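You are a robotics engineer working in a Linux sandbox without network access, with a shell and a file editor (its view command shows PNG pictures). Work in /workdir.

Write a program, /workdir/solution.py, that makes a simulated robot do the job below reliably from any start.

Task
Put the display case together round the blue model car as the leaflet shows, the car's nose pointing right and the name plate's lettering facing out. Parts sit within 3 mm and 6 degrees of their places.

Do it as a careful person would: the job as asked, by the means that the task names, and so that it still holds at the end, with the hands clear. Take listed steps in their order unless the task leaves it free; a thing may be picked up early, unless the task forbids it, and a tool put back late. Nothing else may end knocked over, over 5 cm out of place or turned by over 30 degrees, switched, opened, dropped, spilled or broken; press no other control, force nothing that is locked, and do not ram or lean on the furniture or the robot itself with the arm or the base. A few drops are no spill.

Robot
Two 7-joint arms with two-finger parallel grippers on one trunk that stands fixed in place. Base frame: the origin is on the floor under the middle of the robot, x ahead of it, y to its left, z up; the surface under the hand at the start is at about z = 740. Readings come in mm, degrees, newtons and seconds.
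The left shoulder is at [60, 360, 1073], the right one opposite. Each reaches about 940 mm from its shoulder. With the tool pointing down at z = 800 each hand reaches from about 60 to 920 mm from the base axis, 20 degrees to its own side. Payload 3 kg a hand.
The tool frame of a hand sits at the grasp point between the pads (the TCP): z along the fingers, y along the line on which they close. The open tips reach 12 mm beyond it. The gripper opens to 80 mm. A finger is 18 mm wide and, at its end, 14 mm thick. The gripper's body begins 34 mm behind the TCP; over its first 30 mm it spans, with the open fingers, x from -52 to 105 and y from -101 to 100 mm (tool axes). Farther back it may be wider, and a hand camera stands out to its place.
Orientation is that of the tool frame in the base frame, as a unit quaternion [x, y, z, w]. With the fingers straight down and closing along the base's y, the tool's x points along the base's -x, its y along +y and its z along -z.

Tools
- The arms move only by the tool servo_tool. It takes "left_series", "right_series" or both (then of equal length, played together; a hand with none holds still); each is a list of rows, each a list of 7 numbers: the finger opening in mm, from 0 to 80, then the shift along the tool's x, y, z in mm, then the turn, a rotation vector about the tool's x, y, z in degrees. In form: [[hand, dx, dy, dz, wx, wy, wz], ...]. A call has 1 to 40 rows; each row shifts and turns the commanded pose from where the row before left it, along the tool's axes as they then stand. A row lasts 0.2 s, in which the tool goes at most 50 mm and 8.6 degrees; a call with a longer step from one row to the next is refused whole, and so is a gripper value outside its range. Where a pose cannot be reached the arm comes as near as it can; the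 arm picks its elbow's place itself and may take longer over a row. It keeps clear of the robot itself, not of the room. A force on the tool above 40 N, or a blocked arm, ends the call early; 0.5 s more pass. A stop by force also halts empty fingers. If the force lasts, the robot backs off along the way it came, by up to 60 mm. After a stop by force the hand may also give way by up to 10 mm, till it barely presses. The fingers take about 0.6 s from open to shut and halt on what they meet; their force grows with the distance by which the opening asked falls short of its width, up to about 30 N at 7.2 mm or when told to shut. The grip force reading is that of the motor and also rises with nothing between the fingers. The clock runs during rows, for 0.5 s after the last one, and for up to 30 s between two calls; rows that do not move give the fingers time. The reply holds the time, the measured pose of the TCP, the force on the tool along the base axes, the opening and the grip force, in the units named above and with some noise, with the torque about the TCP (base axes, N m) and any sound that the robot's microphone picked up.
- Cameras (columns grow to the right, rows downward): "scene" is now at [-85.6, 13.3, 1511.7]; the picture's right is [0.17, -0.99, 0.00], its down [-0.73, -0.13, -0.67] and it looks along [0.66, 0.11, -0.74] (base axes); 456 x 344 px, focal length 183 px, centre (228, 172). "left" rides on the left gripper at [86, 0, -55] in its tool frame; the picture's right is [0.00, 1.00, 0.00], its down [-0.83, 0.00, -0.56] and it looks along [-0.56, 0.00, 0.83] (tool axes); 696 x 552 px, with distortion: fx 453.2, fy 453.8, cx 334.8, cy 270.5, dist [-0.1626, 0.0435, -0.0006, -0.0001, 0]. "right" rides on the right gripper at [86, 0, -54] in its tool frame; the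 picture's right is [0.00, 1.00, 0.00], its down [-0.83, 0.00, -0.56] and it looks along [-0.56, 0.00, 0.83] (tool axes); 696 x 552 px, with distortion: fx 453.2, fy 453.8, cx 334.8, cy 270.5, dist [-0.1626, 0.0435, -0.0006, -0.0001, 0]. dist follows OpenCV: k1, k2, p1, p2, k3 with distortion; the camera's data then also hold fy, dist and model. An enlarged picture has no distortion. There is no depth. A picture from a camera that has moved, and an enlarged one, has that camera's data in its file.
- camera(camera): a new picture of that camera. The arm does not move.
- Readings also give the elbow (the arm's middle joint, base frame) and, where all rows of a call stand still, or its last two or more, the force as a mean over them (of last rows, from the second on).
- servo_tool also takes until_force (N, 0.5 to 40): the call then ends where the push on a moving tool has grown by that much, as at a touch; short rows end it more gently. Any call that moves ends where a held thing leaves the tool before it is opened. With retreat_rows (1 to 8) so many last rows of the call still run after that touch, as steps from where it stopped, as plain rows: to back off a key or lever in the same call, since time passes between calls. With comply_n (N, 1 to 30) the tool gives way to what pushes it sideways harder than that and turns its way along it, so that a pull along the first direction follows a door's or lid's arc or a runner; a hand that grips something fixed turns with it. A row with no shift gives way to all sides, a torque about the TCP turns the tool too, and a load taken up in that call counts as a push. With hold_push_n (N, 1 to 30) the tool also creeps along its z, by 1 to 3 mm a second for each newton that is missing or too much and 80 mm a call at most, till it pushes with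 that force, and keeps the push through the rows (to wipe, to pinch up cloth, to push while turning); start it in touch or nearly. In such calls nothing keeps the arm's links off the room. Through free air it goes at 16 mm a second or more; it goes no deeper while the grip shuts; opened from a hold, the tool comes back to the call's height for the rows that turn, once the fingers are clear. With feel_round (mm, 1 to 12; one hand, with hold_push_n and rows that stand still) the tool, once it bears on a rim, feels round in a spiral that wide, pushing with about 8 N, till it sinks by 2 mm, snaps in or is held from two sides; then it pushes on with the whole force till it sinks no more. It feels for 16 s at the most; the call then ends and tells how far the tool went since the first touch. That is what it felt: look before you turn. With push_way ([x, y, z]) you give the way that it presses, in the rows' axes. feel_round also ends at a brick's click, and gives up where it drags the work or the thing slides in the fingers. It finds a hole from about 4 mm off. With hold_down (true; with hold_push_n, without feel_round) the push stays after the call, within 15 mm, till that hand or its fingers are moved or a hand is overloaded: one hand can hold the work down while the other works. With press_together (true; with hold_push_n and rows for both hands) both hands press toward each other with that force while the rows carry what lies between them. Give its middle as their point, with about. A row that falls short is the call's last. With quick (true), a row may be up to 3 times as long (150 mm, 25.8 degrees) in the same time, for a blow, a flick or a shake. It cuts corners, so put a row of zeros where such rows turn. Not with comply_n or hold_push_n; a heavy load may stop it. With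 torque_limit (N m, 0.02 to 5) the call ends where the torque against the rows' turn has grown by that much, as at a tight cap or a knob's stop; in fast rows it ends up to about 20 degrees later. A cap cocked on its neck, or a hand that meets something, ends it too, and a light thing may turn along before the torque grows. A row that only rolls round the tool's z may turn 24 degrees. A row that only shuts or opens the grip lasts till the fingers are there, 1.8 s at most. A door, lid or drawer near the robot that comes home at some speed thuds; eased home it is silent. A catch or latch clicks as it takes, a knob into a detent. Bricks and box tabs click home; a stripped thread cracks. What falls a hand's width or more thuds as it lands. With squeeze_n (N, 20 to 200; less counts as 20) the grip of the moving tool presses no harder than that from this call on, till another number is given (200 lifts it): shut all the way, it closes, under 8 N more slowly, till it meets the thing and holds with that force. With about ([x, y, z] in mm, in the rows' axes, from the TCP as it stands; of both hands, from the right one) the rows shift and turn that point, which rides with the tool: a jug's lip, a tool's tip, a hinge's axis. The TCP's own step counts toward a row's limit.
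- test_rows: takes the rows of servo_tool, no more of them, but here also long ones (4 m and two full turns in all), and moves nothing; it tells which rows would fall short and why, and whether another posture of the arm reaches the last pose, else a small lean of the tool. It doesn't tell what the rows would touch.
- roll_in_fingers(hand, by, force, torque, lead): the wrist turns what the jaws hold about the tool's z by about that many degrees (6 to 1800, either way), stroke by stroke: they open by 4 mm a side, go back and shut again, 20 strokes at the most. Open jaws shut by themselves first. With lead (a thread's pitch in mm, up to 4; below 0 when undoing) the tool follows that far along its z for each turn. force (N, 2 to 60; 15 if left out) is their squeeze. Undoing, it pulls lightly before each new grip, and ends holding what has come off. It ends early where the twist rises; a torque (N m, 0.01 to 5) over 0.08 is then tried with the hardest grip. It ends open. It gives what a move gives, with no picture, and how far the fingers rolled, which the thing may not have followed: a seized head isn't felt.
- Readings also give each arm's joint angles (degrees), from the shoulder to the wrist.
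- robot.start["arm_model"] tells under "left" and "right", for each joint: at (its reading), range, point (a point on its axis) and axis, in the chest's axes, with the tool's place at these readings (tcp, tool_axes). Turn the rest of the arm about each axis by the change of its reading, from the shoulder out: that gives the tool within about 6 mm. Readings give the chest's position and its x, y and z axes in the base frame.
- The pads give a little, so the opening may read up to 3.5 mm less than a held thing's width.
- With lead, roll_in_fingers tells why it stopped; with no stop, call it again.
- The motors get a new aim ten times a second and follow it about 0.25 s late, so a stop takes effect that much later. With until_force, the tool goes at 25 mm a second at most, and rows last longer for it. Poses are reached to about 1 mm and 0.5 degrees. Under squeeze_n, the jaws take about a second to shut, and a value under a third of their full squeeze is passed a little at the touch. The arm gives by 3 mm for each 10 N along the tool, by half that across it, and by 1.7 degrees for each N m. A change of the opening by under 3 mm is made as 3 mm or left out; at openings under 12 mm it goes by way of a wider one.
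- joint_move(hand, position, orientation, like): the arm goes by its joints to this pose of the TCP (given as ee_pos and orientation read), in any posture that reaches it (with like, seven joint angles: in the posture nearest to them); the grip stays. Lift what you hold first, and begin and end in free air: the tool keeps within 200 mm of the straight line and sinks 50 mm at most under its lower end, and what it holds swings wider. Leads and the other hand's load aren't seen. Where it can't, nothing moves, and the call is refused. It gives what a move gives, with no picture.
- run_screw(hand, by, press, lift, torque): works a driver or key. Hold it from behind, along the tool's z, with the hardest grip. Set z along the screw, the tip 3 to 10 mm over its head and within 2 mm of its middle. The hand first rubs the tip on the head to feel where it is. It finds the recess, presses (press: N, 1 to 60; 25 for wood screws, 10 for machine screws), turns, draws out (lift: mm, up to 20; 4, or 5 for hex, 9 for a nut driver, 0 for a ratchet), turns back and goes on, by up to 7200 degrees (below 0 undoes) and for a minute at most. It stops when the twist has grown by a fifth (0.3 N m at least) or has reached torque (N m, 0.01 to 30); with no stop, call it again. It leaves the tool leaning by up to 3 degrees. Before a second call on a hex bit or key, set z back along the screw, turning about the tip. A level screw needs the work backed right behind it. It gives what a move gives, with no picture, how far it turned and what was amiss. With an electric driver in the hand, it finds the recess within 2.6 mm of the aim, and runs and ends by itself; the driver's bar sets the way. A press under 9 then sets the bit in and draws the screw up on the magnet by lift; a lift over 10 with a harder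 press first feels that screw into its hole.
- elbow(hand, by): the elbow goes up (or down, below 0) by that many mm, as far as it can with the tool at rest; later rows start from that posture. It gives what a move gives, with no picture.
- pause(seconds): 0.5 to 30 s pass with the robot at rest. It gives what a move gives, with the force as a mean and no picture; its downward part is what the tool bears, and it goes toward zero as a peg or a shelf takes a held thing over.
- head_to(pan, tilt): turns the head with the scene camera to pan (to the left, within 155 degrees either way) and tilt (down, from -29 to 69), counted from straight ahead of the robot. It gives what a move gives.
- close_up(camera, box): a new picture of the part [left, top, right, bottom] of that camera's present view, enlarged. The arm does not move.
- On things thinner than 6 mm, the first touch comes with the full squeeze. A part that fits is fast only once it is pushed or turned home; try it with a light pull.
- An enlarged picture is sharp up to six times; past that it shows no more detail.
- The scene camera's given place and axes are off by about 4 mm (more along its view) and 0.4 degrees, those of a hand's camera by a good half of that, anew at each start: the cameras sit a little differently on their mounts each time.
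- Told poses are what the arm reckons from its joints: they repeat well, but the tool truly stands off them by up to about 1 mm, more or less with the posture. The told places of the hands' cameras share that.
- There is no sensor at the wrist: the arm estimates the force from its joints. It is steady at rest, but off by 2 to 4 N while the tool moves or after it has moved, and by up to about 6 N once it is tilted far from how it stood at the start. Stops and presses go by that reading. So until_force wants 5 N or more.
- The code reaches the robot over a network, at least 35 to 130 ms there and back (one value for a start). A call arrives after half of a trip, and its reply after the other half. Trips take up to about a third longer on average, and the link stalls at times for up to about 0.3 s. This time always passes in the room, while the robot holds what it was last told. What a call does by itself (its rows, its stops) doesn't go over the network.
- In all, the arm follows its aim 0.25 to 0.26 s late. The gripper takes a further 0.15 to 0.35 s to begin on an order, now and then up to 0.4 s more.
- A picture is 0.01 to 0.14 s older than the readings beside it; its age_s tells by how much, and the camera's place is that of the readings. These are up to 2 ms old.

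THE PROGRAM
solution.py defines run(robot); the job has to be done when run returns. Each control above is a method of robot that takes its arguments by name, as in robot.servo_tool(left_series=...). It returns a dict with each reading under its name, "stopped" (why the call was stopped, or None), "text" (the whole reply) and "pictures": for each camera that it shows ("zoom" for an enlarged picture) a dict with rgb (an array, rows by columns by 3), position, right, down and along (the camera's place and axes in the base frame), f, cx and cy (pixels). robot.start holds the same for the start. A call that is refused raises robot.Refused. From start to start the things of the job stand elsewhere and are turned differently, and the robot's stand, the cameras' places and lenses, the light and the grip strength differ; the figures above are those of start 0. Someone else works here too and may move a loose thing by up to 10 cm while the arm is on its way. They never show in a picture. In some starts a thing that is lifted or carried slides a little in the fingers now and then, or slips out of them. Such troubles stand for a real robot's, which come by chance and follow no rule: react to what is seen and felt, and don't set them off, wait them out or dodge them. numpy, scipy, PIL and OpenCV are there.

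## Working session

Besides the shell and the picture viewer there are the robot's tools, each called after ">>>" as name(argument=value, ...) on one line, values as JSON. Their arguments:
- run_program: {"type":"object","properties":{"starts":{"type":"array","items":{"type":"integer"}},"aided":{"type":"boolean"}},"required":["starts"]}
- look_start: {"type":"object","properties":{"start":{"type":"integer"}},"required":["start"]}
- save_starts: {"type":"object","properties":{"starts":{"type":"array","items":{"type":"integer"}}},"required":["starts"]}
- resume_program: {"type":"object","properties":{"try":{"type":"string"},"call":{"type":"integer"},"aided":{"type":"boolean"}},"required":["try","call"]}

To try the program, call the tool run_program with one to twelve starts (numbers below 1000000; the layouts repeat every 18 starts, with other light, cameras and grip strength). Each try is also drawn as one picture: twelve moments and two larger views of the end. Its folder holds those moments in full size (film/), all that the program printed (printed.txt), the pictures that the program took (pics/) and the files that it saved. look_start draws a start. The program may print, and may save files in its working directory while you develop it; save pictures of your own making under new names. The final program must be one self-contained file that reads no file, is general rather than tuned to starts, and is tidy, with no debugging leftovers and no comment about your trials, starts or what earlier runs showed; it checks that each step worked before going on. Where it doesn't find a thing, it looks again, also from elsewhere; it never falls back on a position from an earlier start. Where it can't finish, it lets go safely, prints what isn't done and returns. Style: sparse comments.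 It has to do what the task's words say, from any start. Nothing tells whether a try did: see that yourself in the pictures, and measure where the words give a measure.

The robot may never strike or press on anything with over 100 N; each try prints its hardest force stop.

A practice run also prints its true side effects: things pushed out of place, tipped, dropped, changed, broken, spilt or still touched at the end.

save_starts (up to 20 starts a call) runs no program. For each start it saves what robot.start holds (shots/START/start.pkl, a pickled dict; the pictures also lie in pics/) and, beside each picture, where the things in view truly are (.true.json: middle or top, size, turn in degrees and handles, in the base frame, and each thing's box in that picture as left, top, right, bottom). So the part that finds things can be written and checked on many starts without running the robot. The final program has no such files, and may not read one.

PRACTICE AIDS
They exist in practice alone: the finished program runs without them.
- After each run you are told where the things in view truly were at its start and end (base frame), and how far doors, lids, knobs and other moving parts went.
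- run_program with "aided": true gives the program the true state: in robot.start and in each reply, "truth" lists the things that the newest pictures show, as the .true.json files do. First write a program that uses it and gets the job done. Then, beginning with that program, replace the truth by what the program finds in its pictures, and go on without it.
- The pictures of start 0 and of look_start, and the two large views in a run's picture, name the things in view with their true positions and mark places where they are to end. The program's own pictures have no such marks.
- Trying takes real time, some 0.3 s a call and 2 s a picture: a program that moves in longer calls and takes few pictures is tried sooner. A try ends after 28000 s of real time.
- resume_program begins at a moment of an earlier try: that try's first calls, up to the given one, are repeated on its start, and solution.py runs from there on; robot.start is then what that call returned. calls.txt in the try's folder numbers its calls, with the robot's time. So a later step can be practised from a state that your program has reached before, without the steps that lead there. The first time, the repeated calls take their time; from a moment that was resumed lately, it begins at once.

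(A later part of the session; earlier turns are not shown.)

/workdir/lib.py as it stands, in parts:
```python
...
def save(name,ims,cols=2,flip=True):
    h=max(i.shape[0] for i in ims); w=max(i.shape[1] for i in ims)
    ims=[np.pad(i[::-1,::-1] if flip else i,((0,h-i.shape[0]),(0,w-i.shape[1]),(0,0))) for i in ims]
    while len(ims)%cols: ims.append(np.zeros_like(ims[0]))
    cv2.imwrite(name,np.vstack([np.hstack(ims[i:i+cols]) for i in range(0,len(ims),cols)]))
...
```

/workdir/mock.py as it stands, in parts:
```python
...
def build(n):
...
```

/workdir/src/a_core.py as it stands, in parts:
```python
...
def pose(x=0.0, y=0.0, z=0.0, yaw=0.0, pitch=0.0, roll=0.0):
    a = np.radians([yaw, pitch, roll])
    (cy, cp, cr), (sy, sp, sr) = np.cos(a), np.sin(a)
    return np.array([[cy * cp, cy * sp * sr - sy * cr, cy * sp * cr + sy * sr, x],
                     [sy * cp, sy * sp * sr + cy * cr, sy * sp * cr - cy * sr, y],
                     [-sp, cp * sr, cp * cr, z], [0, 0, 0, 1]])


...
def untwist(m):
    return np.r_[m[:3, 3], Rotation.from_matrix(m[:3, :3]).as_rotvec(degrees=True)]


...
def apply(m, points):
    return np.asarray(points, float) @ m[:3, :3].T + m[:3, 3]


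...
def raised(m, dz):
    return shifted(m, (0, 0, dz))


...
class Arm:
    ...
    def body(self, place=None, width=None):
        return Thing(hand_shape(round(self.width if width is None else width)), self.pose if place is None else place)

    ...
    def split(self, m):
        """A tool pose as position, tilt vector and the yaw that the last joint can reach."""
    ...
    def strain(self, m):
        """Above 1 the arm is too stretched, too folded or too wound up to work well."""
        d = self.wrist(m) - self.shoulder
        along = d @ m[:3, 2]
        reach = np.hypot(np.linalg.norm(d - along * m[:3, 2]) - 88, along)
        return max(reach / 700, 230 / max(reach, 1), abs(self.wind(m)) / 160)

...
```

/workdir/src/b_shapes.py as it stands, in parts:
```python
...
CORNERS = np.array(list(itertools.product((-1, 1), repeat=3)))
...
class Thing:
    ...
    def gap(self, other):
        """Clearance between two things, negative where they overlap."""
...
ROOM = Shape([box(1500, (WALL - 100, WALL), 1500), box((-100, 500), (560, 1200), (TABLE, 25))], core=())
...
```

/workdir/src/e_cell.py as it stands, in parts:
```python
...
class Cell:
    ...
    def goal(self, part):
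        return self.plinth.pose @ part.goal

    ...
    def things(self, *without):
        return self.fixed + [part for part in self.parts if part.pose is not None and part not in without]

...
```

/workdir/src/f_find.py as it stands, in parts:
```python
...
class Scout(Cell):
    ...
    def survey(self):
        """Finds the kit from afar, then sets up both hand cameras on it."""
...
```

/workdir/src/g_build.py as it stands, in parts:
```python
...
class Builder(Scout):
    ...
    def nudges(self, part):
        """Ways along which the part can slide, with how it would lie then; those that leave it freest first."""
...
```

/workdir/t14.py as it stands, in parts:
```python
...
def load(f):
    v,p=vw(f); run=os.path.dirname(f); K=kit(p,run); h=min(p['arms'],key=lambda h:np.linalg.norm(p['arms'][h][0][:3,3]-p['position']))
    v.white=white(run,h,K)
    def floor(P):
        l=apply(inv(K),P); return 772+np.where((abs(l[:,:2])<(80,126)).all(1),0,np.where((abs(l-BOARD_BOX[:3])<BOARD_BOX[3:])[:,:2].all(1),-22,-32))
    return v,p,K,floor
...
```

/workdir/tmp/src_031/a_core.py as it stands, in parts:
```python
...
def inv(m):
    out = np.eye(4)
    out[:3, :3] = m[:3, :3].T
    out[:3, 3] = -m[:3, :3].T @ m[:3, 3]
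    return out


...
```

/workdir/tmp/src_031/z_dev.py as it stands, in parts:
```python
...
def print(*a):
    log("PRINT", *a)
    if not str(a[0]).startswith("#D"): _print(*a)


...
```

```bash
cd /workdir; cat src/g_build.py
```

```text
# ---------------------------------------------------------------- handling

Hold = collections.namedtuple("Hold", "cost arm grip place")
COST = operator.itemgetter(0)


class Builder(Scout):
    def effort(self, arm, part, place, grip):
        """How awkward it is for the arm to have this grip on the part at that place."""
        at = place @ grip.pose
        way = [at, at @ pose(z=-25), at @ pose(z=-55), raised(at, part.entry + 30)]
        if at[2, 2] > 0.05 or not all(self.allowed(arm, m) for m in way) or arm.strain(at_height(at, self.kit[2, 3] + 130)) > 0.99:
            return np.inf
        # Only from in front of the lettering does the camera see the studs under the name plate.
        if part.shape is PLATE and self.misfit(part.at(place)) < 1 and (grip.pose @ arm.camera)[1, 3] > -60:
            return np.inf
        room = np.inf
        for m in way:
            room = min(room, self.room(arm, m, grip.opening, part))
            if room < 0.5:
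                return np.inf
        return 12 * max(0, max(map(arm.strain, way)) - 0.85) + 4 / (room + 1) + abs(arm.wind(at) - 45 * arm.side) / 400

    def site(self, part, place, holding=True):
        """For an arm and the number of a grip, the easiest hold on the part at that place."""
        @functools.lru_cache(None)
        def hold(arm, number):
            grip = part.shape.grips[number]
            grip = grip._replace(pose=grip.pose @ pose(roll=grip.skew * holding))
            return min((Hold(self.effort(arm, part, place @ turn, grip), arm, grip, place @ turn)
                        for turn in part.shape.turns), key=COST)
        return hold

    def link(self, part, start, end):
        """The cheapest hold at the start that also serves at the end, or None."""
        best, least = None, np.inf
        for (number, grip), arm in itertools.product(enumerate(part.shape.grips), self.arms):
            if grip.cost < least and grip.cost + start(arm, number).cost < least:
                cost = grip.cost + start(arm, number).cost + end(arm, number).cost
                if cost < least:
                    best, least = start(arm, number), cost
        return best

    def exchange(self, part, arm, grip, ends):
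        """The other hand's best hold on the part in this hand, with the part's place in this tool's frame."""
        best = Hold(np.inf, arm.other, None, None)
        giver = [arm.body(np.eye(4), width) for width in (grip.width, grip.opening)]
        for (number, other), turn in itertools.product(enumerate(part.shape.grips), part.shape.turns):
            place = inv(grip.pose) @ turn
            at = place @ other.pose
            if other.cost < min(2.5, best.cost) and not other.skew and -0.8 < at[2, 2] < 0.3:
                gap = min(arm.body(at @ pose(z=-back), other.opening + 14).gap(hand) for back in (0, 30, 60) for hand in giver)
                if gap > 5:
                    onward = min(end(arm.other, number).cost + 5 * i for i, end in enumerate(ends))
                    best = min(best, Hold(other.cost + onward + 30 / gap + abs(at[2, 2]), arm.other, other, place), key=COST)
        return best

    def spots(self, part):
        """Free places on the bench for setting the part down, the near and well turned first."""
        goal, found = self.goal(part), []
        if part.shape in RACKED:
            yield self.kit @ part.home
        places = grid((-160, -60, 0, 60), np.arange(-480, 481, 40), (0,))
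        for rest in part.shape.rests if part.shape is PLATE else part.shape.rests[:1]:
            for (x, y, _), yaw in itertools.product(places, range(0, 360, 30)):
                place = self.kit @ pose(x, y, 0, yaw) @ rest
                turn = min(np.degrees(np.arccos(np.clip((np.trace((place @ t)[:3, :3].T @ goal[:3, :3]) - 1) / 2, -1, 1)))
                           for t in part.shape.turns[:4])
                found.append((np.linalg.norm(place[:2, 3] - part.pose[:2, 3]) + 2 * turn, place))
        for _, place in sorted(found, key=COST):
            rim = apply(place, part.shape.corners)
            rim += 8 * unit((rim - place[:3, 3]) * (1, 1, 0))
            floor = self.floor(rim)
            place = raised(place, floor[0] - part.at(place).heights()[0])
            lifted = part.at(raised(place, 3))
            if (np.ptp(floor) == 0 and floor[0] < self.kit[2, 3] and apply(inv(self.kit), rim)[:, 0].min() > -205
                    and self.plinth.gap(lifted) > 25 and all(lifted.gap(t) > 18 for t in self.things(part) if t is not self.bench)):
                yield place

    def ends(self, part):
        return [self.site(part, self.goal(part)), self.site(part, self.kit @ part.home)]

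    def plan(self, part, goal, onward):
        """A hold on the part that serves at the goal, else for a hand-over or at a spot from which it can go on."""
        start = self.site(part, part.pose, False)
        hold = goal is not None and self.link(part, start, self.site(part, goal))
        if hold:
            return hold, goal
        if not self.link(part, start, start):
            return None
        if goal is not None and part.shape in RACKED:
            ends = self.ends(part)
            hold = self.link(part, start, lambda arm, number: self.exchange(part, arm, part.shape.grips[number], ends))
            if hold:
                return hold, goal
        for spot in itertools.islice(self.spots(part), 400):
            hold = self.link(part, start, self.site(part, spot))
            if hold and onward(spot):
                return hold, spot
        return None

    def seize(self, part, hold, play, tilt):
        """Takes the hand in from behind the grip, looking twice on the way, and shuts it.

        Returns the part's pose in the tool's frame.
        """
        arm, grip, place, views = hold.arm, hold.grip, hold.place, []
        model = part.at(place) if arm.other.load else part.model(place)
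        for back, sigma in ((24, (play, play, play / 2 + 0.7, tilt, tilt, play / 2)), (0, (1, 1, 1, min(tilt, 1.5), min(tilt, 1.5), 1))):
            views.append(self.look(arm) if views else self.anchored(arm))
            fit = locate(model.at(place), views, sigma, pose(*place[:3, 3]), slack=0.3)
            log("pick", part.name, arm.name, fit.count, fit.matches, fit.x[:6])  #D
            if fit.matches[-1] >= 0.42 and np.all(np.array(apart(fit.pose, hold.place)) < (5 + play, 7 + tilt)):
                place = fit.pose
            elif model.shape is part.shape:
                self.go(arm, arm.aim @ pose(z=-40))
                raise Trouble(f"the {part.name} is not where it was")
            arm.grip = min(80, grip.opening + 14 * bool(back))
            target = place @ grip.pose @ pose(z=-back)
            if back:
                self.go(arm, target, step=15)
        near = target @ pose(z=-20)
        if self.go(arm, near, near, near, target @ pose(z=grip.sink), step=4, until_force=8):
            log("touch", untwist(inv(target) @ arm.pose))  #D
            if apply(inv(target), arm.pose[:3, 3])[2] < (-6 if part.shape is CAR else -4):
                self.go(arm, arm.aim @ pose(z=-50), step=15)
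                for other in self.parts:
                    if other.shape in (CAR, LID, PLATE) and not other.seated and other is not arm.other.load:
                        other.lose()
                raise Trouble(f"the fingers met something at the {part.name}")
            self.go(arm, raised(arm.pose, 0.7))
        arm.jaws(0)
        log("grip", arm.width, untwist(inv(target) @ arm.pose))  #D
        if abs(arm.width + 0.7 - grip.width) > (1.6 if grip.width < 6 else 4.5):
            self.let_go(arm, grip.opening)
            raise Trouble(f"the grip on the {part.name} failed")
        x, _, z = apply(inv(target), arm.pose[:3, 3])
        return inv(grip.pose @ pose(x, 0, z + abs(grip.skew) / 4, roll=grip.skew))

    @staticmethod
    def take(part, hold, held):
        arm = hold.arm
        arm.load, arm.held, arm.hold, arm.hold_width = part, held, hold.grip, arm.width
        part.seated = False

    def pick(self, part, hold, destination):
        arm, grip = hold.arm, hold.grip
        log("plan", part.name, arm.name, hold.cost, grip.cost, arm.split(hold.place @ grip.pose), untwist(inv(grip.pose) @ DOWN))  #D
        part.pose, arm.grip = hold.place, 80.0
        racked = abs(part.pose[2, 2]) > 0.99 and part.gap(self.holders) < -2
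        self.overlook(arm, part.pose[:3, 3], destination[:3, 3])
        self.travel(arm, part.pose @ grip.pose @ pose(45 * (racked and part.shape is LONG_PANE), 0, -60))
        try:
            self.take(part, hold, self.seize(part, hold, 1.5 if racked else 3, 0.3 if abs(part.pose[2, :3]).max() > 0.9999 else 1.5))
        except Trouble:
            self.barred += [(arm, part.pose @ grip.pose)] * (grip.cost > 1.5)
            part.lose()
            raise
        part.doubts = int(part.shape in RACKED and not racked)
        self.go(arm, raised(arm.aim, 30 + part.entry * (self.misfit(part) < 8)), step=10)

    def meetings(self, arm, at):
        """Places in the air for this tool, with the other at the given pose in its frame; the easiest first."""
        z, y = -unit(at[:3, 2] + (0, 0, 1)), arm.side * unit(at[:3, 2] - (0, 0, 1))
        frame = pose(*at[:3, 3] / 2)
        frame[:3, :3] = np.transpose([np.cross(y, z), y, z])
        options = []
        for x, yaw, pitch, roll in itertools.product((440, 520, 600), (0, -30, 30), (0, -20, 20), (0, -20, 20)):
            place = pose(x, 0, self.kit[2, 3] + 200, yaw, pitch, roll) @ inv(frame)
            pairs = (arm, place), (arm.other, place @ at), (arm.other, place @ at @ pose(z=-120))
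            if all(self.allowed(a, m) and m[2, 2] < -0.2 for a, m in pairs) and self.room(arm, place) > 30:
                options.append((max(a.strain(m) for a, m in pairs) + (abs(yaw) + abs(pitch) + abs(roll)) / 300, place))
        return [place for _, place in sorted(options, key=COST)]

    def hand_over(self, arm, hold):
        """Passes the held part to the other hand in the air."""
        part, taker, at = arm.load, hold.arm, hold.place @ hold.grip.pose
        self.park(taker)
        for place in self.meetings(arm, at)[:8]:
            self.travel(arm, place)
            way = [place @ at @ pose(z=-back) for back in (120, 60, 0)]
            log("meeting", arm.name, arm.split(place), taker.split(way[-1]), arm.joints, taker.body(way[-1]).gap(arm.body()))  #D
            taker.grip = hold.grip.opening + 14
            if taker.reaches(self.route(taker, way[0]) + way[1:]):
                break
            self.barred.append((arm, place))
        else:
            raise Trouble(f"the hands could not meet to pass the {part.name}")
        self.anchored(arm)
        self.travel(taker, way[0])
        self.go(taker, way[1], step=15)
        try:
            held = self.seize(part, hold._replace(place=arm.pose @ hold.place), 4, 3)
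        except Trouble:
            self.barred.append((arm, place))
            self.go(taker, way[0], step=15)
            raise
        arm.load = None
        self.take(part, hold, held)
        self.let_go(arm, arm.hold.opening)
        self.go(arm, arm.aim @ pose(z=-60))
        self.park(arm)

    def nudges(self, part):
        """Ways along which the part can slide, with how it would lie then; those that leave it freest first."""
        others = [thing for thing in self.things(part) if thing is not self.bench]
        tight, options = np.minimum([part.gap(thing) for thing in others], 0) - 2, []
        for yaw in range(0, 360, 30):
            for length in range(10, 130, 10):
                shift = apply(pose(yaw=yaw), (length, 0, 0))
                end = part.at(shifted(part.pose, shift))
                if np.any([end.gap(thing) for thing in others] < tight) or end.pose[0, 3] < self.kit[0, 3] - 160:
                    break
                end.pose = shifted(next(part.shape.levelled(part.pose), pose()), end.pose[:3, 3])
                end.pose = raised(end.pose, self.floor(end.pose[None, :3, 3])[0] - end.heights()[0])
                options += [(sum(min(end.gap(thing), 30) for thing in others) - length / 10, shift, end)] * (length > 15)
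        return [option[1:] for option in sorted(options, key=lambda option: -option[0])]

    def nudge(self, part):
        """Draws a part that no grip fits toward the open with the shut fingertips."""
        for (shift, end), lean, aside, yaw, arm in itertools.product(self.nudges(part), (0, 25), (0, 5), range(0, 360, 30), self.arms):
            above = part.pose[:3, 3] + aside * unit(shift) + (0, 0, 200)
            spot = above - (0, 0, min(part.pierced(above, np.array([0, 0, -1.0]), part.shape.boxes), 200))
            start = pose(*spot + (0, 0, lean / 6), yaw, -lean) @ tool(z=12)
            last = shifted(start, shift + (0, 0, end.heights()[1] - spot[2]))
            way = [raised(start, 40), start, shifted(start, shift / 2), last, raised(last, 40)]
            if all(self.allowed(arm, m) and arm.strain(m) < 0.9 and self.room(arm, m, 0, part) > 1 for m in way):
                break
        else:
            raise Failure(f"no way to take hold of the {part.name}")
        log("nudge", part.name, arm.name, shift, arm.split(start))  #D
        arm.grip = 80.0
        self.overlook(arm, spot, spot + shift)
        arm.jaws(0)
        self.travel(arm, way[0])
        if self.go(arm, raised(start, -8), step=3, until_force=6):
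            arm.play(arm.rows([shifted(arm.aim, shift)], 4, 3), hold_push_n=5)
            arm.aim = arm.pose
        log("nudged", arm.pose[:3, 3] - start[:3, 3], arm.force)  #D
        self.go(arm, raised(arm.aim, 50), step=15)
        arm.jaws(80)
        part.pose = end.pose
        part.lose()

    def let_go(self, arm, opening):
        arm.load = None
        arm.jaws(opening)
        self.go(arm, arm.aim @ pose(z=-50), step=15)

    def in_hand(self, arm, views):
        """Fits the held part as it was gripped and, if that is poor, as it may have sunk or swung since."""
        part, fall = arm.load, -arm.pose[2, :3] * (1, 0, 1)
        sway, along = (0.3, 1 + bool(part.doubts) + (part.misses > 1)) if arm.hold.width < 6 else (1, 1.2)

        def fitted(sunk, swung, slack):
            def held(x):
                return twist(np.r_[x[:3] + (sunk + x[9]) * fall, x[3:6]]) @ pose(pitch=swung) @ arm.held

            def vary(x):
                place = arm.pose @ held(x)
                return [inv(view.pose) @ shifted(place, x[6:9] * (view is not views[0])) for view in views]

            fit = Fit([(view, part) for view in views], vary,
                      np.r_[along, 0.5, 1.2, sway, slack, sway, views[0].doubt, 2 * slack], 10)
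            fit.held, fit.score = held(fit.x), fit.match - 0.03 * bool(sunk or swung) - (abs(sunk) + abs(swung)) / 1000
            return fit

        fit = max([fitted(0, 0, 1)] + [fitted(sunk, 0, 1.5) for sunk in (-4, 4, 8, 12, 16, 20)], key=lambda fit: fit.score)
        if fit.least < 0.6 or part.doubts or part.shape is PLATE:
            tries = itertools.product((0, 7, 14), (7, -7, 14, -14, 21, -21, 28, -28))
            fit = max([fit] + [fitted(sunk, swung, 2) for sunk, swung in tries], key=lambda fit: fit.score)
        return fit

    def inspect(self, arm, helper):
        """Measures how the part sits in the fingers and tells whether that is as it was thought."""
        part = arm.load
        views = [self.anchored(arm)]
        if helper:
            ends = apply(part.pose, np.outer((-1, 1), (part.shape.boxes[0, 3], 0, 0))) - (0, 0, 45)
            views.append(self.anchored(helper, ends if part.shape in PANES else ()))
            views += views[1].details
        fit = self.in_hand(arm, views)
        change = max(apart(fit.held, arm.held))
        log("inspect", part.name, fit.count, fit.matches, untwist(fit.held @ inv(arm.held)), fit.x[6:9], "SLID" if change > 2.5 else "")  #D
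        if fit.match < 0.45 or change > 2.5 and not helper and not part.doubts:
            part.doubts += 1
            return False
        arm.correct(pose(*fit.x[6:9]))
        arm.held = fit.held
        part.pose = arm.pose @ arm.held
        return change < 2.5

    def observer(self, arm):
        """Brings the other hand to where its camera sees the held part, if there is room for it."""
        try:
            return self.visit(arm.load.points(), max(230, 2.4 * arm.load.shape.radius), [arm.other], part=arm.load)
        except Trouble as trouble:
            print(trouble)
            return None

    def way_in(self, arm, place):
        """The best of the like-looking turns of the held part at that place, or None if the hand cannot get there."""
        part, grip = arm.load, arm.hold._replace(pose=inv(arm.held))
        cost, place = min(((self.effort(arm, part, place @ turn, grip), place @ turn) for turn in part.shape.turns),
                          key=COST)
        return place if cost < np.inf else None

    def deliver(self, arm, goal, onward):
        """Takes the held part to the goal, else to a spot from which it can go on, else to any spot."""
        if goal is not None and self.way_in(arm, goal) is not None:
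            return self.put(arm, self.way_in(arm, goal), True)
        if goal is not None and arm.load.shape in RACKED:
            home, grip = self.way_in(arm, self.kit @ arm.load.home), arm.hold._replace(pose=inv(arm.held))
            hold = self.exchange(arm.load, arm, grip, self.ends(arm.load))
            if hold.grip and (home is None or grip.cost > 2.5):
                return self.hand_over(arm, hold)
        spots = [spot for spot in itertools.islice(self.spots(arm.load), 400) if self.way_in(arm, spot) is not None]
        if not spots:
            raise Failure(f"the {arm.load.name} cannot be set down as it is held")
        return self.put(arm, self.way_in(arm, next(filter(onward, spots), spots[0])), False)

    def put(self, arm, place, final):
        part, helper = arm.load, None
        entry = part.entry if final else 18 if part.shape in RACKED else 4
        self.travel(arm, raised(place, entry + 30) @ inv(arm.held))
        for height in (30, 14, 14, 14):
            if not helper and (part.doubts or final and (part.shape is not POST or arm.hold.cost > 0.6)):
                helper = part.shape is not PLATE and self.observer(arm)
            steady = self.inspect(arm, helper)
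            if steady and (height < 30 or part.shape is not POST):
                break
            self.go(arm, raised(place, entry + 14) @ inv(arm.held), step=5, turn=3, until_force=10)
        aside = apply(pose(yaw=137 * part.misses), (1.5 * (part.misses > 1), 0, 0))
        hover = raised(shifted(place, aside), entry + 5)
        self.go(arm, hover @ inv(arm.held), step=5, turn=3, until_force=10)
        for _ in range(3):
            off = apply(part.pose, part.shape.corners) - apply(hover, part.shape.corners)
            log("hover", np.abs(off).max(0))  #D
            if abs(off[:, :2]).max() < 0.7 or off[:, 2].min() > 3:
                break
            self.go(arm, hover @ inv(arm.held), step=5, turn=3, until_force=10)
        touched = self.go(arm, raised(hover, -entry - 12) @ inv(arm.held), step=3, until_force=8)
        short = part.pose[2, 3] - place[2, 3]
        log("down", touched, short, untwist(inv(place) @ part.pose), arm.force)  #D
        if short > (3 if final else 6) or not touched:
            part.doubts += 1
            part.misses += 1
            self.go(arm, raised(arm.aim, entry + 30 - short), step=8)
            raise Trouble(f"the {part.name} did not go home")
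        self.let_go(arm, arm.hold.opening)
        arm.jaws(80)
        part.pose, part.doubts, part.misses = place, 0, 0
        self.check(part, arm)

    def check(self, part, arm):
        """Sees whether a part stands where it was put; where in doubt, also from elsewhere."""
        views = [self.anchored(arm)]
        while True:
            fit = locate(part, views[-2:], (2, 2, 1.5, 1.5, 1.5, 1.5), pose(*part.pose[:3, 3]))
            log("check", fit.count, fit.match, fit.x[:6], self.misfit(part.at(fit.pose)))  #D
            if fit.count > 20 and fit.match > 0.45 and max(np.divide(apart(fit.pose, part.pose), (1, 2))) < 2.2:
                part.seated = self.misfit(part) < 1
                part.pose = part.pose if part.seated else fit.pose
                return
            if len(views) > 2:
                return part.lose()
            arm = self.visit(part.points(), max(190, 2 * part.shape.radius), unlike=views, part=part)
            views.append(self.anchored(arm))

    def bring(self, part, ready=None):
        """Gets the part into its place or, if ready is given, to any spot that passes that test."""
        onward = ready or (lambda spot: self.link(part, self.site(part, spot, False), self.site(part, self.goal(part))))
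        troubles, self.barred = collections.Counter(), []
        for _ in range(30):
            goal = None if ready else self.goal(part)
            try:
                arm = next((arm for arm in self.arms if arm.load is part), None)
                if part.pose is None:
                    self.find(part)
                    part.seated = self.misfit(part) < 2.5
                elif arm:
                    self.deliver(arm, goal, onward)
                elif ready(part.pose) if ready else part.seated:
                    return
                else:
                    plan = self.plan(part, goal, onward)
                    self.pick(part, *plan) if plan else self.nudge(part)
            except Trouble as trouble:
                print(trouble)
                troubles[str(trouble)] += 1
                if max(troubles.values()) > 5:
                    break
        raise Failure(f"the {part.name} could not be brought to its place")

    def handy(self, plate, place):
        """Whether a hand will still get at the name plate there when the case is built."""
        built = copy.copy(self)
        built.parts = [part.at(self.goal(part)) for part in self.parts if part is not plate]
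        return built.link(plate, built.site(plate, place), built.site(plate, self.goal(plate)))

    def assemble(self):
        self.survey()
        for part in self.parts:
            if part.shape in RACKED:
                part.pose = self.kit @ part.home
        for part in self.parts:
            self.bring(part, lambda place: True)
        plate = self.parts[-1]
        self.bring(plate, functools.partial(self.handy, plate))
        for part in self.parts:
            self.bring(part)

    def withdraw(self):
        """Sets down whatever is still held and takes the hands away."""
        for arm in sorted(self.arms, key=lambda arm: not arm.load):
            for attempt in range(7):
                try:
                    if arm.load and attempt < 4:
                        self.deliver(arm, None, lambda spot: True)
                    elif arm.load:
                        self.lower(arm)
                    self.park(arm)
                    break
                except (Trouble, Failure) as reason:
                    print(reason)

    def lower(self, arm):
        """Lowers the held part over a clear piece of the board till it touches, and lets go."""
        over = at_height(shifted(arm.aim, apply(self.kit, (20, 250 * arm.side, 0)) - arm.load.pose[:3, 3]), arm.aim[2, 3])
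        self.travel(arm, at_height(over, self.kit[2, 3] + 180))
        self.go(arm, at_height(over, self.kit[2, 3] + BOARD), step=4, until_force=8)
        part = arm.load
        self.let_go(arm, arm.hold.opening)
        part.lose()


def kit_parts():
    """The parts in the order of the leaflet."""
    posts = [Part("corner post", POST, pose(x, y, 25.5), 18, pose(158, home, 21.5))
             for x, y, home in ((64, 110, 90), (-44, 110, 40), (64, -110, -60), (-44, -110, -10))]
    car = Part("car", CAR, pose(10, -0.6, 24, -90), 7, pose(40, -340))
    long_panes = [Part("long pane", LONG_PANE, pose(x, 0, 34, 90), 69, pose(33, y, 12)) for x, y in ((64, -175), (-44, -215))]
    short_panes = [Part("short pane", SHORT_PANE, pose(10, y, 34), 69, pose(145, home, 12)) for y, home in ((-110, 145), (110, 185))]
    lid = Part("lid", LID, pose(10, 0, 77.5, 90), 9, pose(30, 330))
    plate = Part("name plate", PLATE, pose(-68, 0, 9, -90), 8, pose(-30, 190))
    return posts + [car] + long_panes + short_panes + [lid, plate]


def run(robot):
    builder = Builder(robot, kit_parts())
    try:
        builder.assemble()
    except (Trouble, Failure) as reason:
        print("Stopped:", reason)
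    if builder.kit is not None:
        builder.withdraw()
    left = [part.name for part in builder.parts if not part.seated]
    print("Not done: " + ", ".join(left) if left else "The display case is complete.")
```

```bash
cd /workdir; cat src/z_dev.py drop.py t31.py t32.py lib.py ev.py
```

```text
import pickle, time
np.set_printoptions(precision=2, suppress=True, linewidth=250)
_dev = {"n": 0, "t": 0, "truth": None}


def log(*a):
    def f(v):
        if isinstance(v, (float, np.floating)): return "%.2f" % v
        if isinstance(v, tuple): return "(" + " ".join(map(f, v)) + ")"
        return " ".join(str(v).split())
    with open("log.txt", "a") as o: o.write("%4.0f #%d " % (_dev["t"], _dev["n"]) + " ".join(map(f, a)) + "\n")


def keep(cell, arm, view):
    _dev["n"] += 1
    d = dict(_dev["pic"], arm=arm.name, mount=arm.mount, offset=arm.offset, white=arm.white, kit=cell.kit, plinth=cell.plinth.pose, truth=_dev["truth"],
             arms={a.name: (a.pose, a.width) for a in cell.arms}, held=arm.held, load=arm.load and cell.parts.index(arm.load),
             parts=[(p.pose, p.seated) for p in cell.parts])
    d["rgb"] = cv2.imencode(".png", np.asarray(d["rgb"]))[1]
    pickle.dump(d, open("v%03d.pkl" % _dev["n"], "wb"))


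_call = Arm.call


def _logged(self, control, **arguments):
    r = _call(self, control, **arguments)
    _dev["t"] = r.get("time", _dev["t"])
    if control == "camera": _dev["pic"], _dev["truth"] = r["pictures"][self.name], r.get("truth")
    if control == "close_up": _dev["pic"] = r["pictures"]["zoom"]
    extra = [l[:200] for l in r["text"].split("\n") if control not in ("camera", "close_up") and not l.startswith(("left_", "right_", "time", "chest", "head", "left joints", "right joints", "stopped", "stops so far", "hardest press"))]
    if extra or r.get("stopped") and "as much as was asked" not in r.get("stopped") or control == "joint_move":
        log("!!", control, self.name, r.get("stopped"), extra, self.pose[:3, 3], self.joints)
    if self.side < 0: _dev["elbow"] = min(_dev.get("elbow", 0), self.elbow[1])
    if self.load and control == "servo_tool": _dev["carry"] = _dev.get("carry", 0) + 1
    return r


Arm.call = _logged
_print = print


def print(*a):
    log("PRINT", *a)
    if not str(a[0]).startswith("#D"): _print(*a)


_run = run


def run(robot):
    try:
        _run(robot)
    except Exception:
        import traceback
        open("log.txt", "a").write(traceback.format_exc()[-1200:])
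        _print("CRASH")
    finally:
        log("END elbow", _dev.get("elbow"), "cpu", time.process_time())
        r = robot.camera(camera="scene")
        pickle.dump(dict(r["pictures"]["scene"], truth=r.get("truth")), open("end.pkl", "wb"))


# dev: let go of the part at a random row of its first transfer
_rng = np.random.default_rng(int(time.time() * 1000) % 100000)
_dev["armed"] = None
_play = Arm.play


def _playing(self, rows, **options):
    if self.load and _dev["armed"] is self.load and len(rows) > 8 and not options:
        _dev["armed"] = None
        k = int(_rng.uniform(0.2, 1.0) * min(len(rows), 40))
        rows = [r if i < max(k - 2, 0) else [min(80, self.width + 8)] + r[1:] for i, r in enumerate(rows[:k + 2])]
        _play(self, rows)
        self.call("pause", seconds=1)
        log("INJECT", self.load.name, k, self.pose[:3, 3])
        return "left the tool"
    return _play(self, rows, **options)


Arm.play = _playing
from drops import *
out=[]
for i,(run,k,*ns) in enumerate(cases(sys.argv[1].split(','))):
    m=len(ns)//2; views=[]
    for r,a in zip(ns[:m],ns[m:]):
        c0,arm=replay(run,r); b=c0.look(arm); c,arm=replay(run,a); v=quiet(c.anchored,arm)
        views.append(v.since(b,c.kit[2,3]-10))
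    part=c.parts[k]; old=c0.parts[k]; t0=time.time()
    if part.shape not in RACKED: continue
    tr=Trace(views,old,[],[c.plinth,c.holders]+[p for p in c.parts if p.pose is not None and p.shape.opaque],c.floor)
    fit=max((locate(part.model(tr.guesses[0]@pose(yaw=r)),views,(2,2,2,3,3,3),starts=10,slack=.7) for r in ((0,30,60) if part.shape is POST else (0,))),key=lambda f:f.match)
    T=true_of(run,part,ns[:m],ns[m:])
    print(i,run[4:],part.name[:7],ns[m:],'err',fit.pose[:3,3]-T['centre'] if T else None,'tilt %.0f/%s'%(np.degrees(np.arccos(fit.pose[2,2])),T and T['tilt']),'m',fit.matches,'%.0f %.2f %.0fs'%(tr.best,tr.support(fit.pose),time.time()-t0))
    out.append((int(run.split('start')[1]),k,inv(c.kit)@fit.pose))
pickle.dump(out,open('tmp/fallen.pkl','wb'))
from mock import *
import mock
def trial(n,k,place):
    t0=time.time(); c,m,true,out=build(n); c.survey()
    for i,p in enumerate(c.parts):
        p.pose=c.goal(p) if i<k else true[id(p)]; p.seated=i<k
    if k<10: c.parts[10].pose=c.kit@pose(-160,120,-23,-90)
    part=c.parts[k]; true[id(part)]=part.pose=c.kit@place
    nudge=c.nudge
    def n2(p): nudge(p); true[id(p)]=p.last; out.append('NUDGE(%.0f,%.0f)'%tuple(p.last[:2,3]-c.kit[:2,3]))
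    c.nudge=n2
    try: c.bring(part)
    except (Trouble,Failure) as e: out.append('STOP '+str(e))
    print(n,k,np.round(place[:3,3]),'tilt %.0f'%np.degrees(np.arccos(abs(place[2,2]))),part.seated,'cpu %.0f'%(time.time()-t0),' '.join(out)[:260],*sorted(set(m.notes))[:1],flush=True)
if __name__=='__main__':
    for n,k,place in pickle.load(open('tmp/fallen.pkl','rb'))[int(sys.argv[1])::2]: trial(n,k,place)
import glob,pickle,sys,time,os
for _f in sorted(glob.glob('/workdir/src/[a-y]_*.py')): exec(compile(open(_f).read(),_f,'exec'))
np.set_printoptions(precision=2,suppress=True,linewidth=200)
def ld(f): return pickle.load(open(glob.glob(f)[0],'rb'))
def truth(p,name): return [t for t in p['truth'] if name in t['name']]
def draw(view,things,sc=2,crop=None,col=(0,0,255),gain=1.4,im=None):
    if im is None:
        im=cv2.resize((255*(np.clip(view.rgb,0,255)/255)**(1/gain)).astype(np.uint8)[...,::-1],None,fx=sc,fy=sc,interpolation=cv2.INTER_CUBIC)
    for t in things:
        e=t.shape.edges; P=apply(t.pose,e[:,:3]); s=view.shows(P,t); uv=(view.pixels(P[s])+.5)*sc-.5
        for u,v in uv: cv2.circle(im,(int(round(u*16)),int(round(v*16))),12,col,-1,cv2.LINE_AA,4)
    if crop is not None: im=im[int(crop[1]*sc):int(crop[3]*sc),int(crop[0]*sc):int(crop[2]*sc)]
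    return im
def save(name,ims,cols=2,flip=True):
    h=max(i.shape[0] for i in ims); w=max(i.shape[1] for i in ims)
    ims=[np.pad(i[::-1,::-1] if flip else i,((0,h-i.shape[0]),(0,w-i.shape[1]),(0,0))) for i in ims]
    while len(ims)%cols: ims.append(np.zeros_like(ims[0]))
    cv2.imwrite(name,np.vstack([np.hstack(ims[i:i+cols]) for i in range(0,len(ims),cols)]))
def hand_of(p): return Thing(hand_shape(round(p['width'])),p['tool'])
def mount_of(p):
    v=View(p); rel=inv(v.told)@p['tool']
    f=Fit([(v,Thing(PADS,p['tool']))],lambda x:[inv(twist(x))@rel],[2,2,4,.1,.1,.15]); return twist(f.x),f
def view_of(p,m):
    v=View(p,m); v.hands=[Thing(hand_shape(round(w)),T) for T,w in p['arms'].values()] if 'arms' in p else []; return v
def log(*a): print(*a)
class _R: pass
def replay(run,n):
    """cell, arm, view as they were at picture n of a dev run"""
    d=pickle.load(open(glob.glob(f'/workdir/runs/{run}*/v{n:03d}.pkl')[0],'rb')); d['rgb']=cv2.imdecode(d['rgb'],1)
    r=_R(); r.start=pickle.load(open('/workdir/shots/0/start.pkl','rb')); c=Builder(r,kit_parts()); c.lay_out(d['kit'])
    for p,(m,s) in zip(c.parts,d['parts']): p.pose,p.seated=m,s
    for a in c.arms:
        a.pose,a.width=d['arms'][a.name]; a.aim=a.pose; a.grip=a.width
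        if a.name==d['arm']: arm=a
    arm.mount,arm.offset,arm.white,arm.held=d['mount'],d['offset'],d['white'],d['held']
    arm.load=None if d['load'] is None else c.parts[d['load']]
    if 'plinth' in d: c.plinth.pose=c.studs.pose=d['plinth']
    k=[n]
    def call(control,**kw):
        if control=='camera': k[0]=n; return {'pictures':{arm.name:d}}
        k[0]+=1; z=pickle.load(open(glob.glob(f'/workdir/runs/{run}*/v{k[0]:03d}.pkl')[0],'rb')); z['rgb']=cv2.imdecode(z['rgb'],1); return {'pictures':{'zoom':z}}
    arm.call=call
    c.d=d
    return c,arm
def keep(*a): pass
def label(im,t,flip=True):
    im=np.ascontiguousarray(im[::-1,::-1]); cv2.putText(im,t,(4,18),0,.6,(0,0,255),2); return im
import sys,glob,re,pickle,numpy as np
# ev.py run : short digest of each start's log
for d in sorted(glob.glob(f'/workdir/runs/{sys.argv[1]}_*'),key=lambda s:int(s.split('start')[1])):
    L=open(d+'/log.txt').read().split('\n'); print('==',d.split('/')[-1],[l for l in L if 'END' in l])
    for l in L:
        nums=[float(x) for x in re.findall(r'-?\d+\.\d*',l)]
        w=l.split()
        if len(w)<3: continue
        k=w[2]; bad=k in('PRINT',) or (k=='!!' and 'joint_move' not in l) or not w[1].startswith('#') or 'SLID' in l
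        if k=='down': bad=abs(nums[0])>2.5 or max(map(abs,nums[1:3]))>1.5
        if k=='grip': bad=max(map(abs,nums[1:4]))>1.5
        if k=='check': bad=nums[0]<.55 or 1.6<nums[-1]<20
        if k=='anchor': bad=int(w[4])>60 and (nums[0]<.42 or max(map(abs,nums[1:4]))>3.2)
        if k=='recognise': bad=not nums
        if bad: print('  ',l[:int(sys.argv[2]) if len(sys.argv)>2 else 150])
```

```bash
cd /workdir; cat mock.py drops.py; cat sh.py; (timeout 550 python3 t32.py 0 > tmp/a0.txt 2>&1 & timeout 550 python3 t32.py 1 > tmp/a1.txt 2>&1; wait); cat tmp/a0.txt tmp/a1.txt
```

```text
"""whole program on an ideal robot with ideal vision: tests planner and routes"""
import lib, t18
from lib import *
from types import SimpleNamespace as NS
L=[]
lib.log=lambda *a: L.append(a)
class Mock:
    class Refused(Exception): pass
    def __init__(s,c): s.c=c; s.q={a.name:a.joints.copy() for a in c.arms}; s.p={a.name:a.pose.copy() for a in c.arms}; s.w={'left':80.,'right':80.}; s.t=0; s.arms={a.name:a for a in c.arms}; s.notes=[]; s.low=1e9; s.hold=None; s.place=None
    def reply(s,stopped=None,text=''):
        r=dict(stopped=stopped,text=text)
        for n,a in s.arms.items():
            r.update({n+'_ee_pos':s.p[n][:3,3],n+'_orientation':Rotation.from_matrix(s.p[n][:3,:3]).as_quat(),n+'_width':s.w[n],n+'_elbow':a.links.state(s.q[n])[2],n+'_joint angles':s.q[n],n+'_ft_force':[0,0,0]})
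        return r
    def step(s,a,q,p):
        k=a.links
        for _ in range(4):
            now,J,_e=k.state(q); miss=(untwist(inv(now)@p).reshape(2,3)@now[:3,:3].T).ravel()
            free=np.ones(7,bool)
            for _ in range(3):
                d=np.zeros(7); d[free]=np.linalg.lstsq(J[:,free],miss,rcond=None)[0]; d*=min(1,25/max(abs(d).max(),1e-9))
                over=abs(q+d-k.middle)>k.span
                if not (over&free).any(): break
                free&=~over
            q=np.clip(q+d,k.middle-k.span,k.middle+k.span)
            if max(apart(k.state(q)[0],p))<.5: break
        return q,np.any(np.array(apart(k.state(q)[0],p))>(3,2))
    def test_rows(s,**kw):
        (key,rows),=kw.items(); n=key.split('_')[0]; a=s.arms[n]; q,p=s.q[n],s.p[n]
        for r in rows:
            m=int(max(np.linalg.norm(r[1:4])/40,np.linalg.norm(r[4:])/8))+1; p0=p
            for i in range(m):
                p=p0@twist(np.array(r[1:])*(i+1)/m)
                if a.strain(p)>1.05: s.notes.append(f'{n} test short {a.split(p).round()}'); return s.reply(text='short')
        return s.reply()
    def servo_tool(s,until_force=None,**kw):
        kw={k:v for k,v in kw.items() if k.endswith('series')}
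        (key,rows),=kw.items(); n=key.split('_')[0]; a=s.arms[n]; s.t+=1+.2*len(rows)
        for r in rows:
            p=s.p[n]@twist(r[1:])
            if until_force==8 and a.load and s.place is not None and (p@a.held)[2,3]<s.place[2,3]:
                s.p[n]=raised(p,s.place[2,3]-(p@a.held)[2,3]); return s.reply('force')
            s.p[n]=p; s.q[n],bad=s.step(a,s.q[n],p)
            s.w[n]=r[0] if r[0]>0 else (s.hold.grip.width-.5 if s.hold else 0) if not a.load else s.w[n]
            s.low=min(s.low,a.links.state(s.q[n])[2][1]-s.c.kit[1,3]-WALL)
            if s.c.spacing(a,p,a.other.pose)<170 : s.notes.append(f'{n} close {s.c.spacing(a,p,a.other.pose):.0f}')
        return s.reply()
    def joint_move(s,hand,like,position,orientation):
        p=pose(*position); p[:3,:3]=Rotation.from_quat(orientation).as_matrix(); q=np.array(like)
        for w in s.arms[hand].line(s.arms[hand].links.state(q)[0],p,30,8): q=s.step(s.arms[hand],q,w)[0]
        s.q[hand],s.p[hand]=q,p; s.t+=1.3; return s.reply()
def fake(thing,views,*a,**k): return NS(pose=thing.pose,match=.9,matches=[.9],count=99,x=np.zeros(9),least=.9)
lib.locate=fake
def build(n):
    c=t18.cell_of(n); m=Mock(c); c.robot=m; true={id(p):p.pose for p in c.parts}; out=[]
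    for a in c.arms: a.robot=m; a.pose=a.aim=m.p[a.name]=a.links.state(a.joints)[0]
    c.survey=lambda:[c.travel(a,c.kit@tool(-45,60*a.side,175,-20*a.side)) for a in c.arms]
    def look(a,*k):
        v=copy.copy(a.eye); v.pose=a.pose@a.camera; v.doubt=np.ones(3); return v
    c.look=c.anchored=look
    c.in_hand=lambda arm,views:NS(held=arm.held,match=.9,matches=[.9],count=99,x=np.zeros(10),least=.9)
    def find(p): c.visit(p.at(true[id(p)]).points(),max(190,2*p.shape.radius),part=p); p.pose=true[id(p)]
    c.find=find; pick,put=c.pick,c.put
    def pick2(p,h,d): m.hold=h; out.append(p.name.split()[-1]+':'+t18.show(c,p,h,None)+('(c%.1f w%d)'%(h.grip.cost,h.grip.width) if h.grip.cost>1.4 else '')); return pick(p,h,d)
    def put2(a,place,final):
        m.place=place; r=put(a,place,final); m.place=None
        if not final: out.append('via(%.0f,%.0f,%.0f)'%(*(place[:2,3]-c.kit[:2,3]),heading(place)))
        return r
    ho=c.hand_over
    def ho2(a,h): m.hold=h; out.append('HANDOVER c%.1f'%h.grip.cost); return ho(a,h)
    c.pick,c.put,c.hand_over=pick2,put2,ho2
    c.trace=lambda p:None
    for p in c.parts: p.pose=None
    lib.print=lambda *a: out.append('!'+' '.join(map(str,a)))
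    return c,m,true,out
def report(n,c,m,out,t0): print(n,c.kit[:2,3],'cpu %.0f sim %.0f elbow %.0f'%(time.time()-t0,m.t,m.low),all(p.seated for p in c.parts),' '.join(out),*sorted(set(m.notes))[:4],flush=True)
if __name__=='__main__':
  for n in map(int,sys.argv[1:]):
    t0=time.time(); c,m,true,out=build(n)
    try: c.assemble()
    except (Trouble,Failure) as e: out.append('STOP '+str(e))
    c.withdraw(); report(n,c,m,out,t0)
from lib import *
import io,contextlib
def quiet(f,*a):
    with contextlib.redirect_stdout(io.StringIO()): return f(*a)
def cases(runs):
    for d in sorted(sum([glob.glob(f'/workdir/runs/{r}*') for r in runs],[])):
        for l in open(d+'/log.txt'):
            w=l.split()
            if 'DROP' in w: yield d.split('/')[-1],*map(int,w[3:])
def true_of(run,part,n0,n1):
    """true entries of that kind that changed between two pictures"""
    key={'corner post':'post','car':'car','long pane':'long','short pane':'short','lid':'lid','name plate':'plate'}[part.name]
    a=[t for n in n0 for t in replay(run,n)[0].d['truth'] if key in t['name']]
    b=[t for n in n1 for t in replay(run,n)[0].d['truth'] if key in t['name']]
    if not b: return None
    return max(b,key=lambda t:min([np.linalg.norm(np.subtract(t['centre'],s['centre']))+abs(t['tilt']-s['tilt'])/3 for s in a],default=99))
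from lib import *
# sh.py run scale cols n n n ...   (overlay of the world model after anchoring; env RAW=1: none)
run,sc,cols=sys.argv[1],float(sys.argv[2]),int(sys.argv[3]); ims=[]
for n in sys.argv[4:]:
    c,arm=replay(run,int(n)); v=c.anchored(arm) if not os.environ.get('RAW') else c.look(arm)
    if arm.load: arm.load.pose=arm.pose@arm.held
    im=draw(v,[] if os.environ.get('RAW') else [c.plinth]+[p for p in c.parts if p.pose is not None],sc,gain=1.2)
    ims.append(label(im,n))
save('/workdir/tmp/m.png',ims,cols,False)
0 0 [127.  75.  -1.] tilt 73 True cpu 6 post:R185/28(c3.9 w14) via(-160,0,90) post:R90/15(c3.4 w14) !no place to look from !no place to look from
0 2 [174. -61.  29.] tilt 27 True cpu 1 post:L-4/4
2 0 [121.  84.  -3.] tilt 77 False cpu 0 STOP no way to take hold of the corner post
2 2 [ 133. -124.  -15.] tilt 90 False cpu 1 STOP no way to take hold of the corner post
3 5 [ 61. -54.  24.] tilt 52 False cpu 1 STOP no way to take hold of the long pane
3 7 [  28. -133.   35.] tilt 89 True cpu 3 pane:R42/17(c8.2 w65) HANDOVER c1.2
7 0 [174. 125. -14.] tilt 89 False cpu 1 STOP no way to take hold of the corner post
7 2 [145. -65.  37.] tilt 0 True cpu 1 post:R90
9 5 [  33. -157.    5.] tilt 86 True cpu 4 pane:R181/20(c9.2 w65) HANDOVER c1.2
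9 7 [145. 146.  16.] tilt 3 True cpu 1 pane:L0/3
0 1 [-188.   36.  -20.] tilt 85 True cpu 1 post:L-136/70
0 3 [109. -86. -14.] tilt 90 True cpu 3 post:L-111(c3.9 w14) HANDOVER c0.0
2 1 [156.  39.   1.] tilt 90 True cpu 1 post:L5/15(c3.2 w14)
2 3 [156. -10.  22.] tilt 2 True cpu 1 post:L-6/21
3 6 [-122.  -15.  -17.] tilt 78 False cpu 31 NUDGE(-147,-58) NUDGE(-157,-76) NUDGE(-147,-58) NUDGE(-157,-76) NUDGE(-147,-58) NUDGE(-157,-76) NUDGE(-147,-58) NUDGE(-157,-76) NUDGE(-147,-58) NUDGE(-157,-76) NUDGE(-147,-58) NUDGE(-157,-76) NUDGE(-147,-58) NUDGE(-157,-76) NUDGE(-147,-58) STOP the long pane c
3 8 [ 21. 120.  35.] tilt 7 True cpu 1 pane:L5/7
7 1 [171.  41.  29.] tilt 21 True cpu 1 post:L6/21
7 3 [  5. -90.  17.] tilt 89 True cpu 2 post:L5/35(c2.9 w14)
9 6 [  19. -177.    5.] tilt 90 True cpu 6 pane:R88/13(c6.0 w68) HANDOVER c0.0
9 8 [148. 186.  13.] tilt 1 True cpu 1 pane:L-1
```

```bash
cd /workdir; cat > t34.py <<'EOF'
from mock import *
F=pickle.load(open('tmp/fallen.pkl','rb'))
def setup(n,k,place):
    c,m,true,out=build(n); c.survey()
    for i,p in enumerate(c.parts):
        p.pose=c.goal(p) if i<k else true[id(p)]; p.seated=i<k
    if k<10: c.parts[10].pose=c.kit@pose(-160,120,-23,-90)
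    part=c.parts[k]; part.pose=c.kit@place
    return c,part
def top(c,part,sc=1.2):
    im=np.full((int(520*sc),int(900*sc),3),255,np.uint8)
    for t in c.things():
        if t.shape in (ROOM,): continue
        for b in t.shape.boxes:
            P=apply(inv(c.kit)@t.pose,b[:3]+b[3:]*CORNERS); uv=np.c_[450-P[:,1],280-P[:,0]]*sc
            cv2.polylines(im,[cv2.convexHull(uv.astype(np.int32))],True,(0,0,255) if t is part else (90,90,90),1)
    return im
if __name__=='__main__':
  ims=[]
  for i in map(int,sys.argv[1:]):
    n,k,place=F[i]; c,part=setup(n,k,place); res=[]
    names={id(t):getattr(t,'name',None) or s for t,s in zip(c.things(),'bench plinth studs holders room leaflet'.split()+['']*20)}
    for g in part.shape.grips:
        for turn in part.shape.turns:
            at=part.pose@turn@g.pose
            if at[2,2]>-.3: continue
            way=[at,at@pose(z=-25),at@pose(z=-55),raised(at,part.entry+30)]
            for a in c.arms:
                st=max(a.strain(m) for m in way)
                if st>1.1: continue
                r,w=min((a.body(m,g.opening).gap(t),names[id(t)]) for m in way for t in c.things(part))
                res.append((min(r,.5)-100*max(0,st-.97),a.name,round(st,2),round(r,1),w,round(g.cost,1),g.opening,a.split(at)[3:].round()))
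    print(i,n,k,untwist(place).round(),'gaps',{names[id(t)]:round(part.gap(t),1) for t in c.things(part) if part.gap(t)<10},len(c.nudges(part)))
    for r in sorted(res,key=lambda r:-r[0])[:3]: print('   ',*r[1:])
    ims.append(top(c,part,.8))
  save('tmp/m.png',ims,2,False)
EOF
python3 t34.py 4 6 8 9 12
```

```text
4 2 0 [ 121.   84.   -3. -119.   48.   98.] gaps {'bench': np.float64(1.5), 'plinth': np.float64(2.6), 'holders': np.float64(-1.4), 'corner post': np.float64(4.2)} 2
    left 0.99 -9.2 short pane 3.4 26 [ -4.   5.   0. -39.]
    left 0.99 -9.2 short pane 5.3 20 [ -4.   5.   0. -39.]
    left 0.92 -13.0 short pane 3.9 26 [-13.  -7.  -0. -38.]
6 2 2 [ 133. -124.  -15.  -69.  -72.   72.] gaps {'bench': np.float64(-1.0), 'plinth': np.float64(9.1)} 33
    right 1.08 2.1 corner post 3.9 26 [-1. -1. -0.  3.]
    right 1.08 2.1 corner post 5.8 20 [-1. -1. -0.  3.]
    right 1.08 0.6 bench 3.7 26 [-1. -1. -0.  3.]
8 3 5 [ 61. -54.  24. -52. -14.  53.] gaps {'bench': np.float64(3.8), 'plinth': np.float64(1.4), 'holders': np.float64(-1.0), 'corner post': np.float64(-0.5), 'car': np.float64(-16.5)} 0
    right 0.77 0.3 car 9.9 80 [25.  7.  0. 45.]
    right 0.77 -0.6 car 10.9 75 [25.  7.  0. 45.]
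    right 0.79 -1.4 long pane 8.3 80 [30. 12.  0. 43.]
9 3 6 [-122.  -15.  -17.   77.  -78.  -61.] gaps {'bench': np.float64(3.4), 'plinth': np.float64(6.4), 'name plate': np.float64(-3.3)} 31
    left 0.69 -4.9 bench 7.6 75 [ -1. -20.  -0. -89.]
    right 0.62 -4.9 bench 7.6 75 [ -1. -20.  -0.  91.]
    left 0.66 -5.7 bench 6.6 75 [ -1. -20.  -0. -89.]
12 7 0 [174. 125. -14. -71. -69.  70.] gaps {'bench': np.float64(-0.0), 'holders': np.float64(3.5)} 5
    left 0.84 -8.4 leaflet 3.4 26 [-1. 14.  0. -0.]
    left 0.84 -8.4 leaflet 5.3 20 [-1. 14.  0. -0.]
    left 0.84 -9.8 leaflet 3.2 26 [-1. 14.  0. -0.]
```

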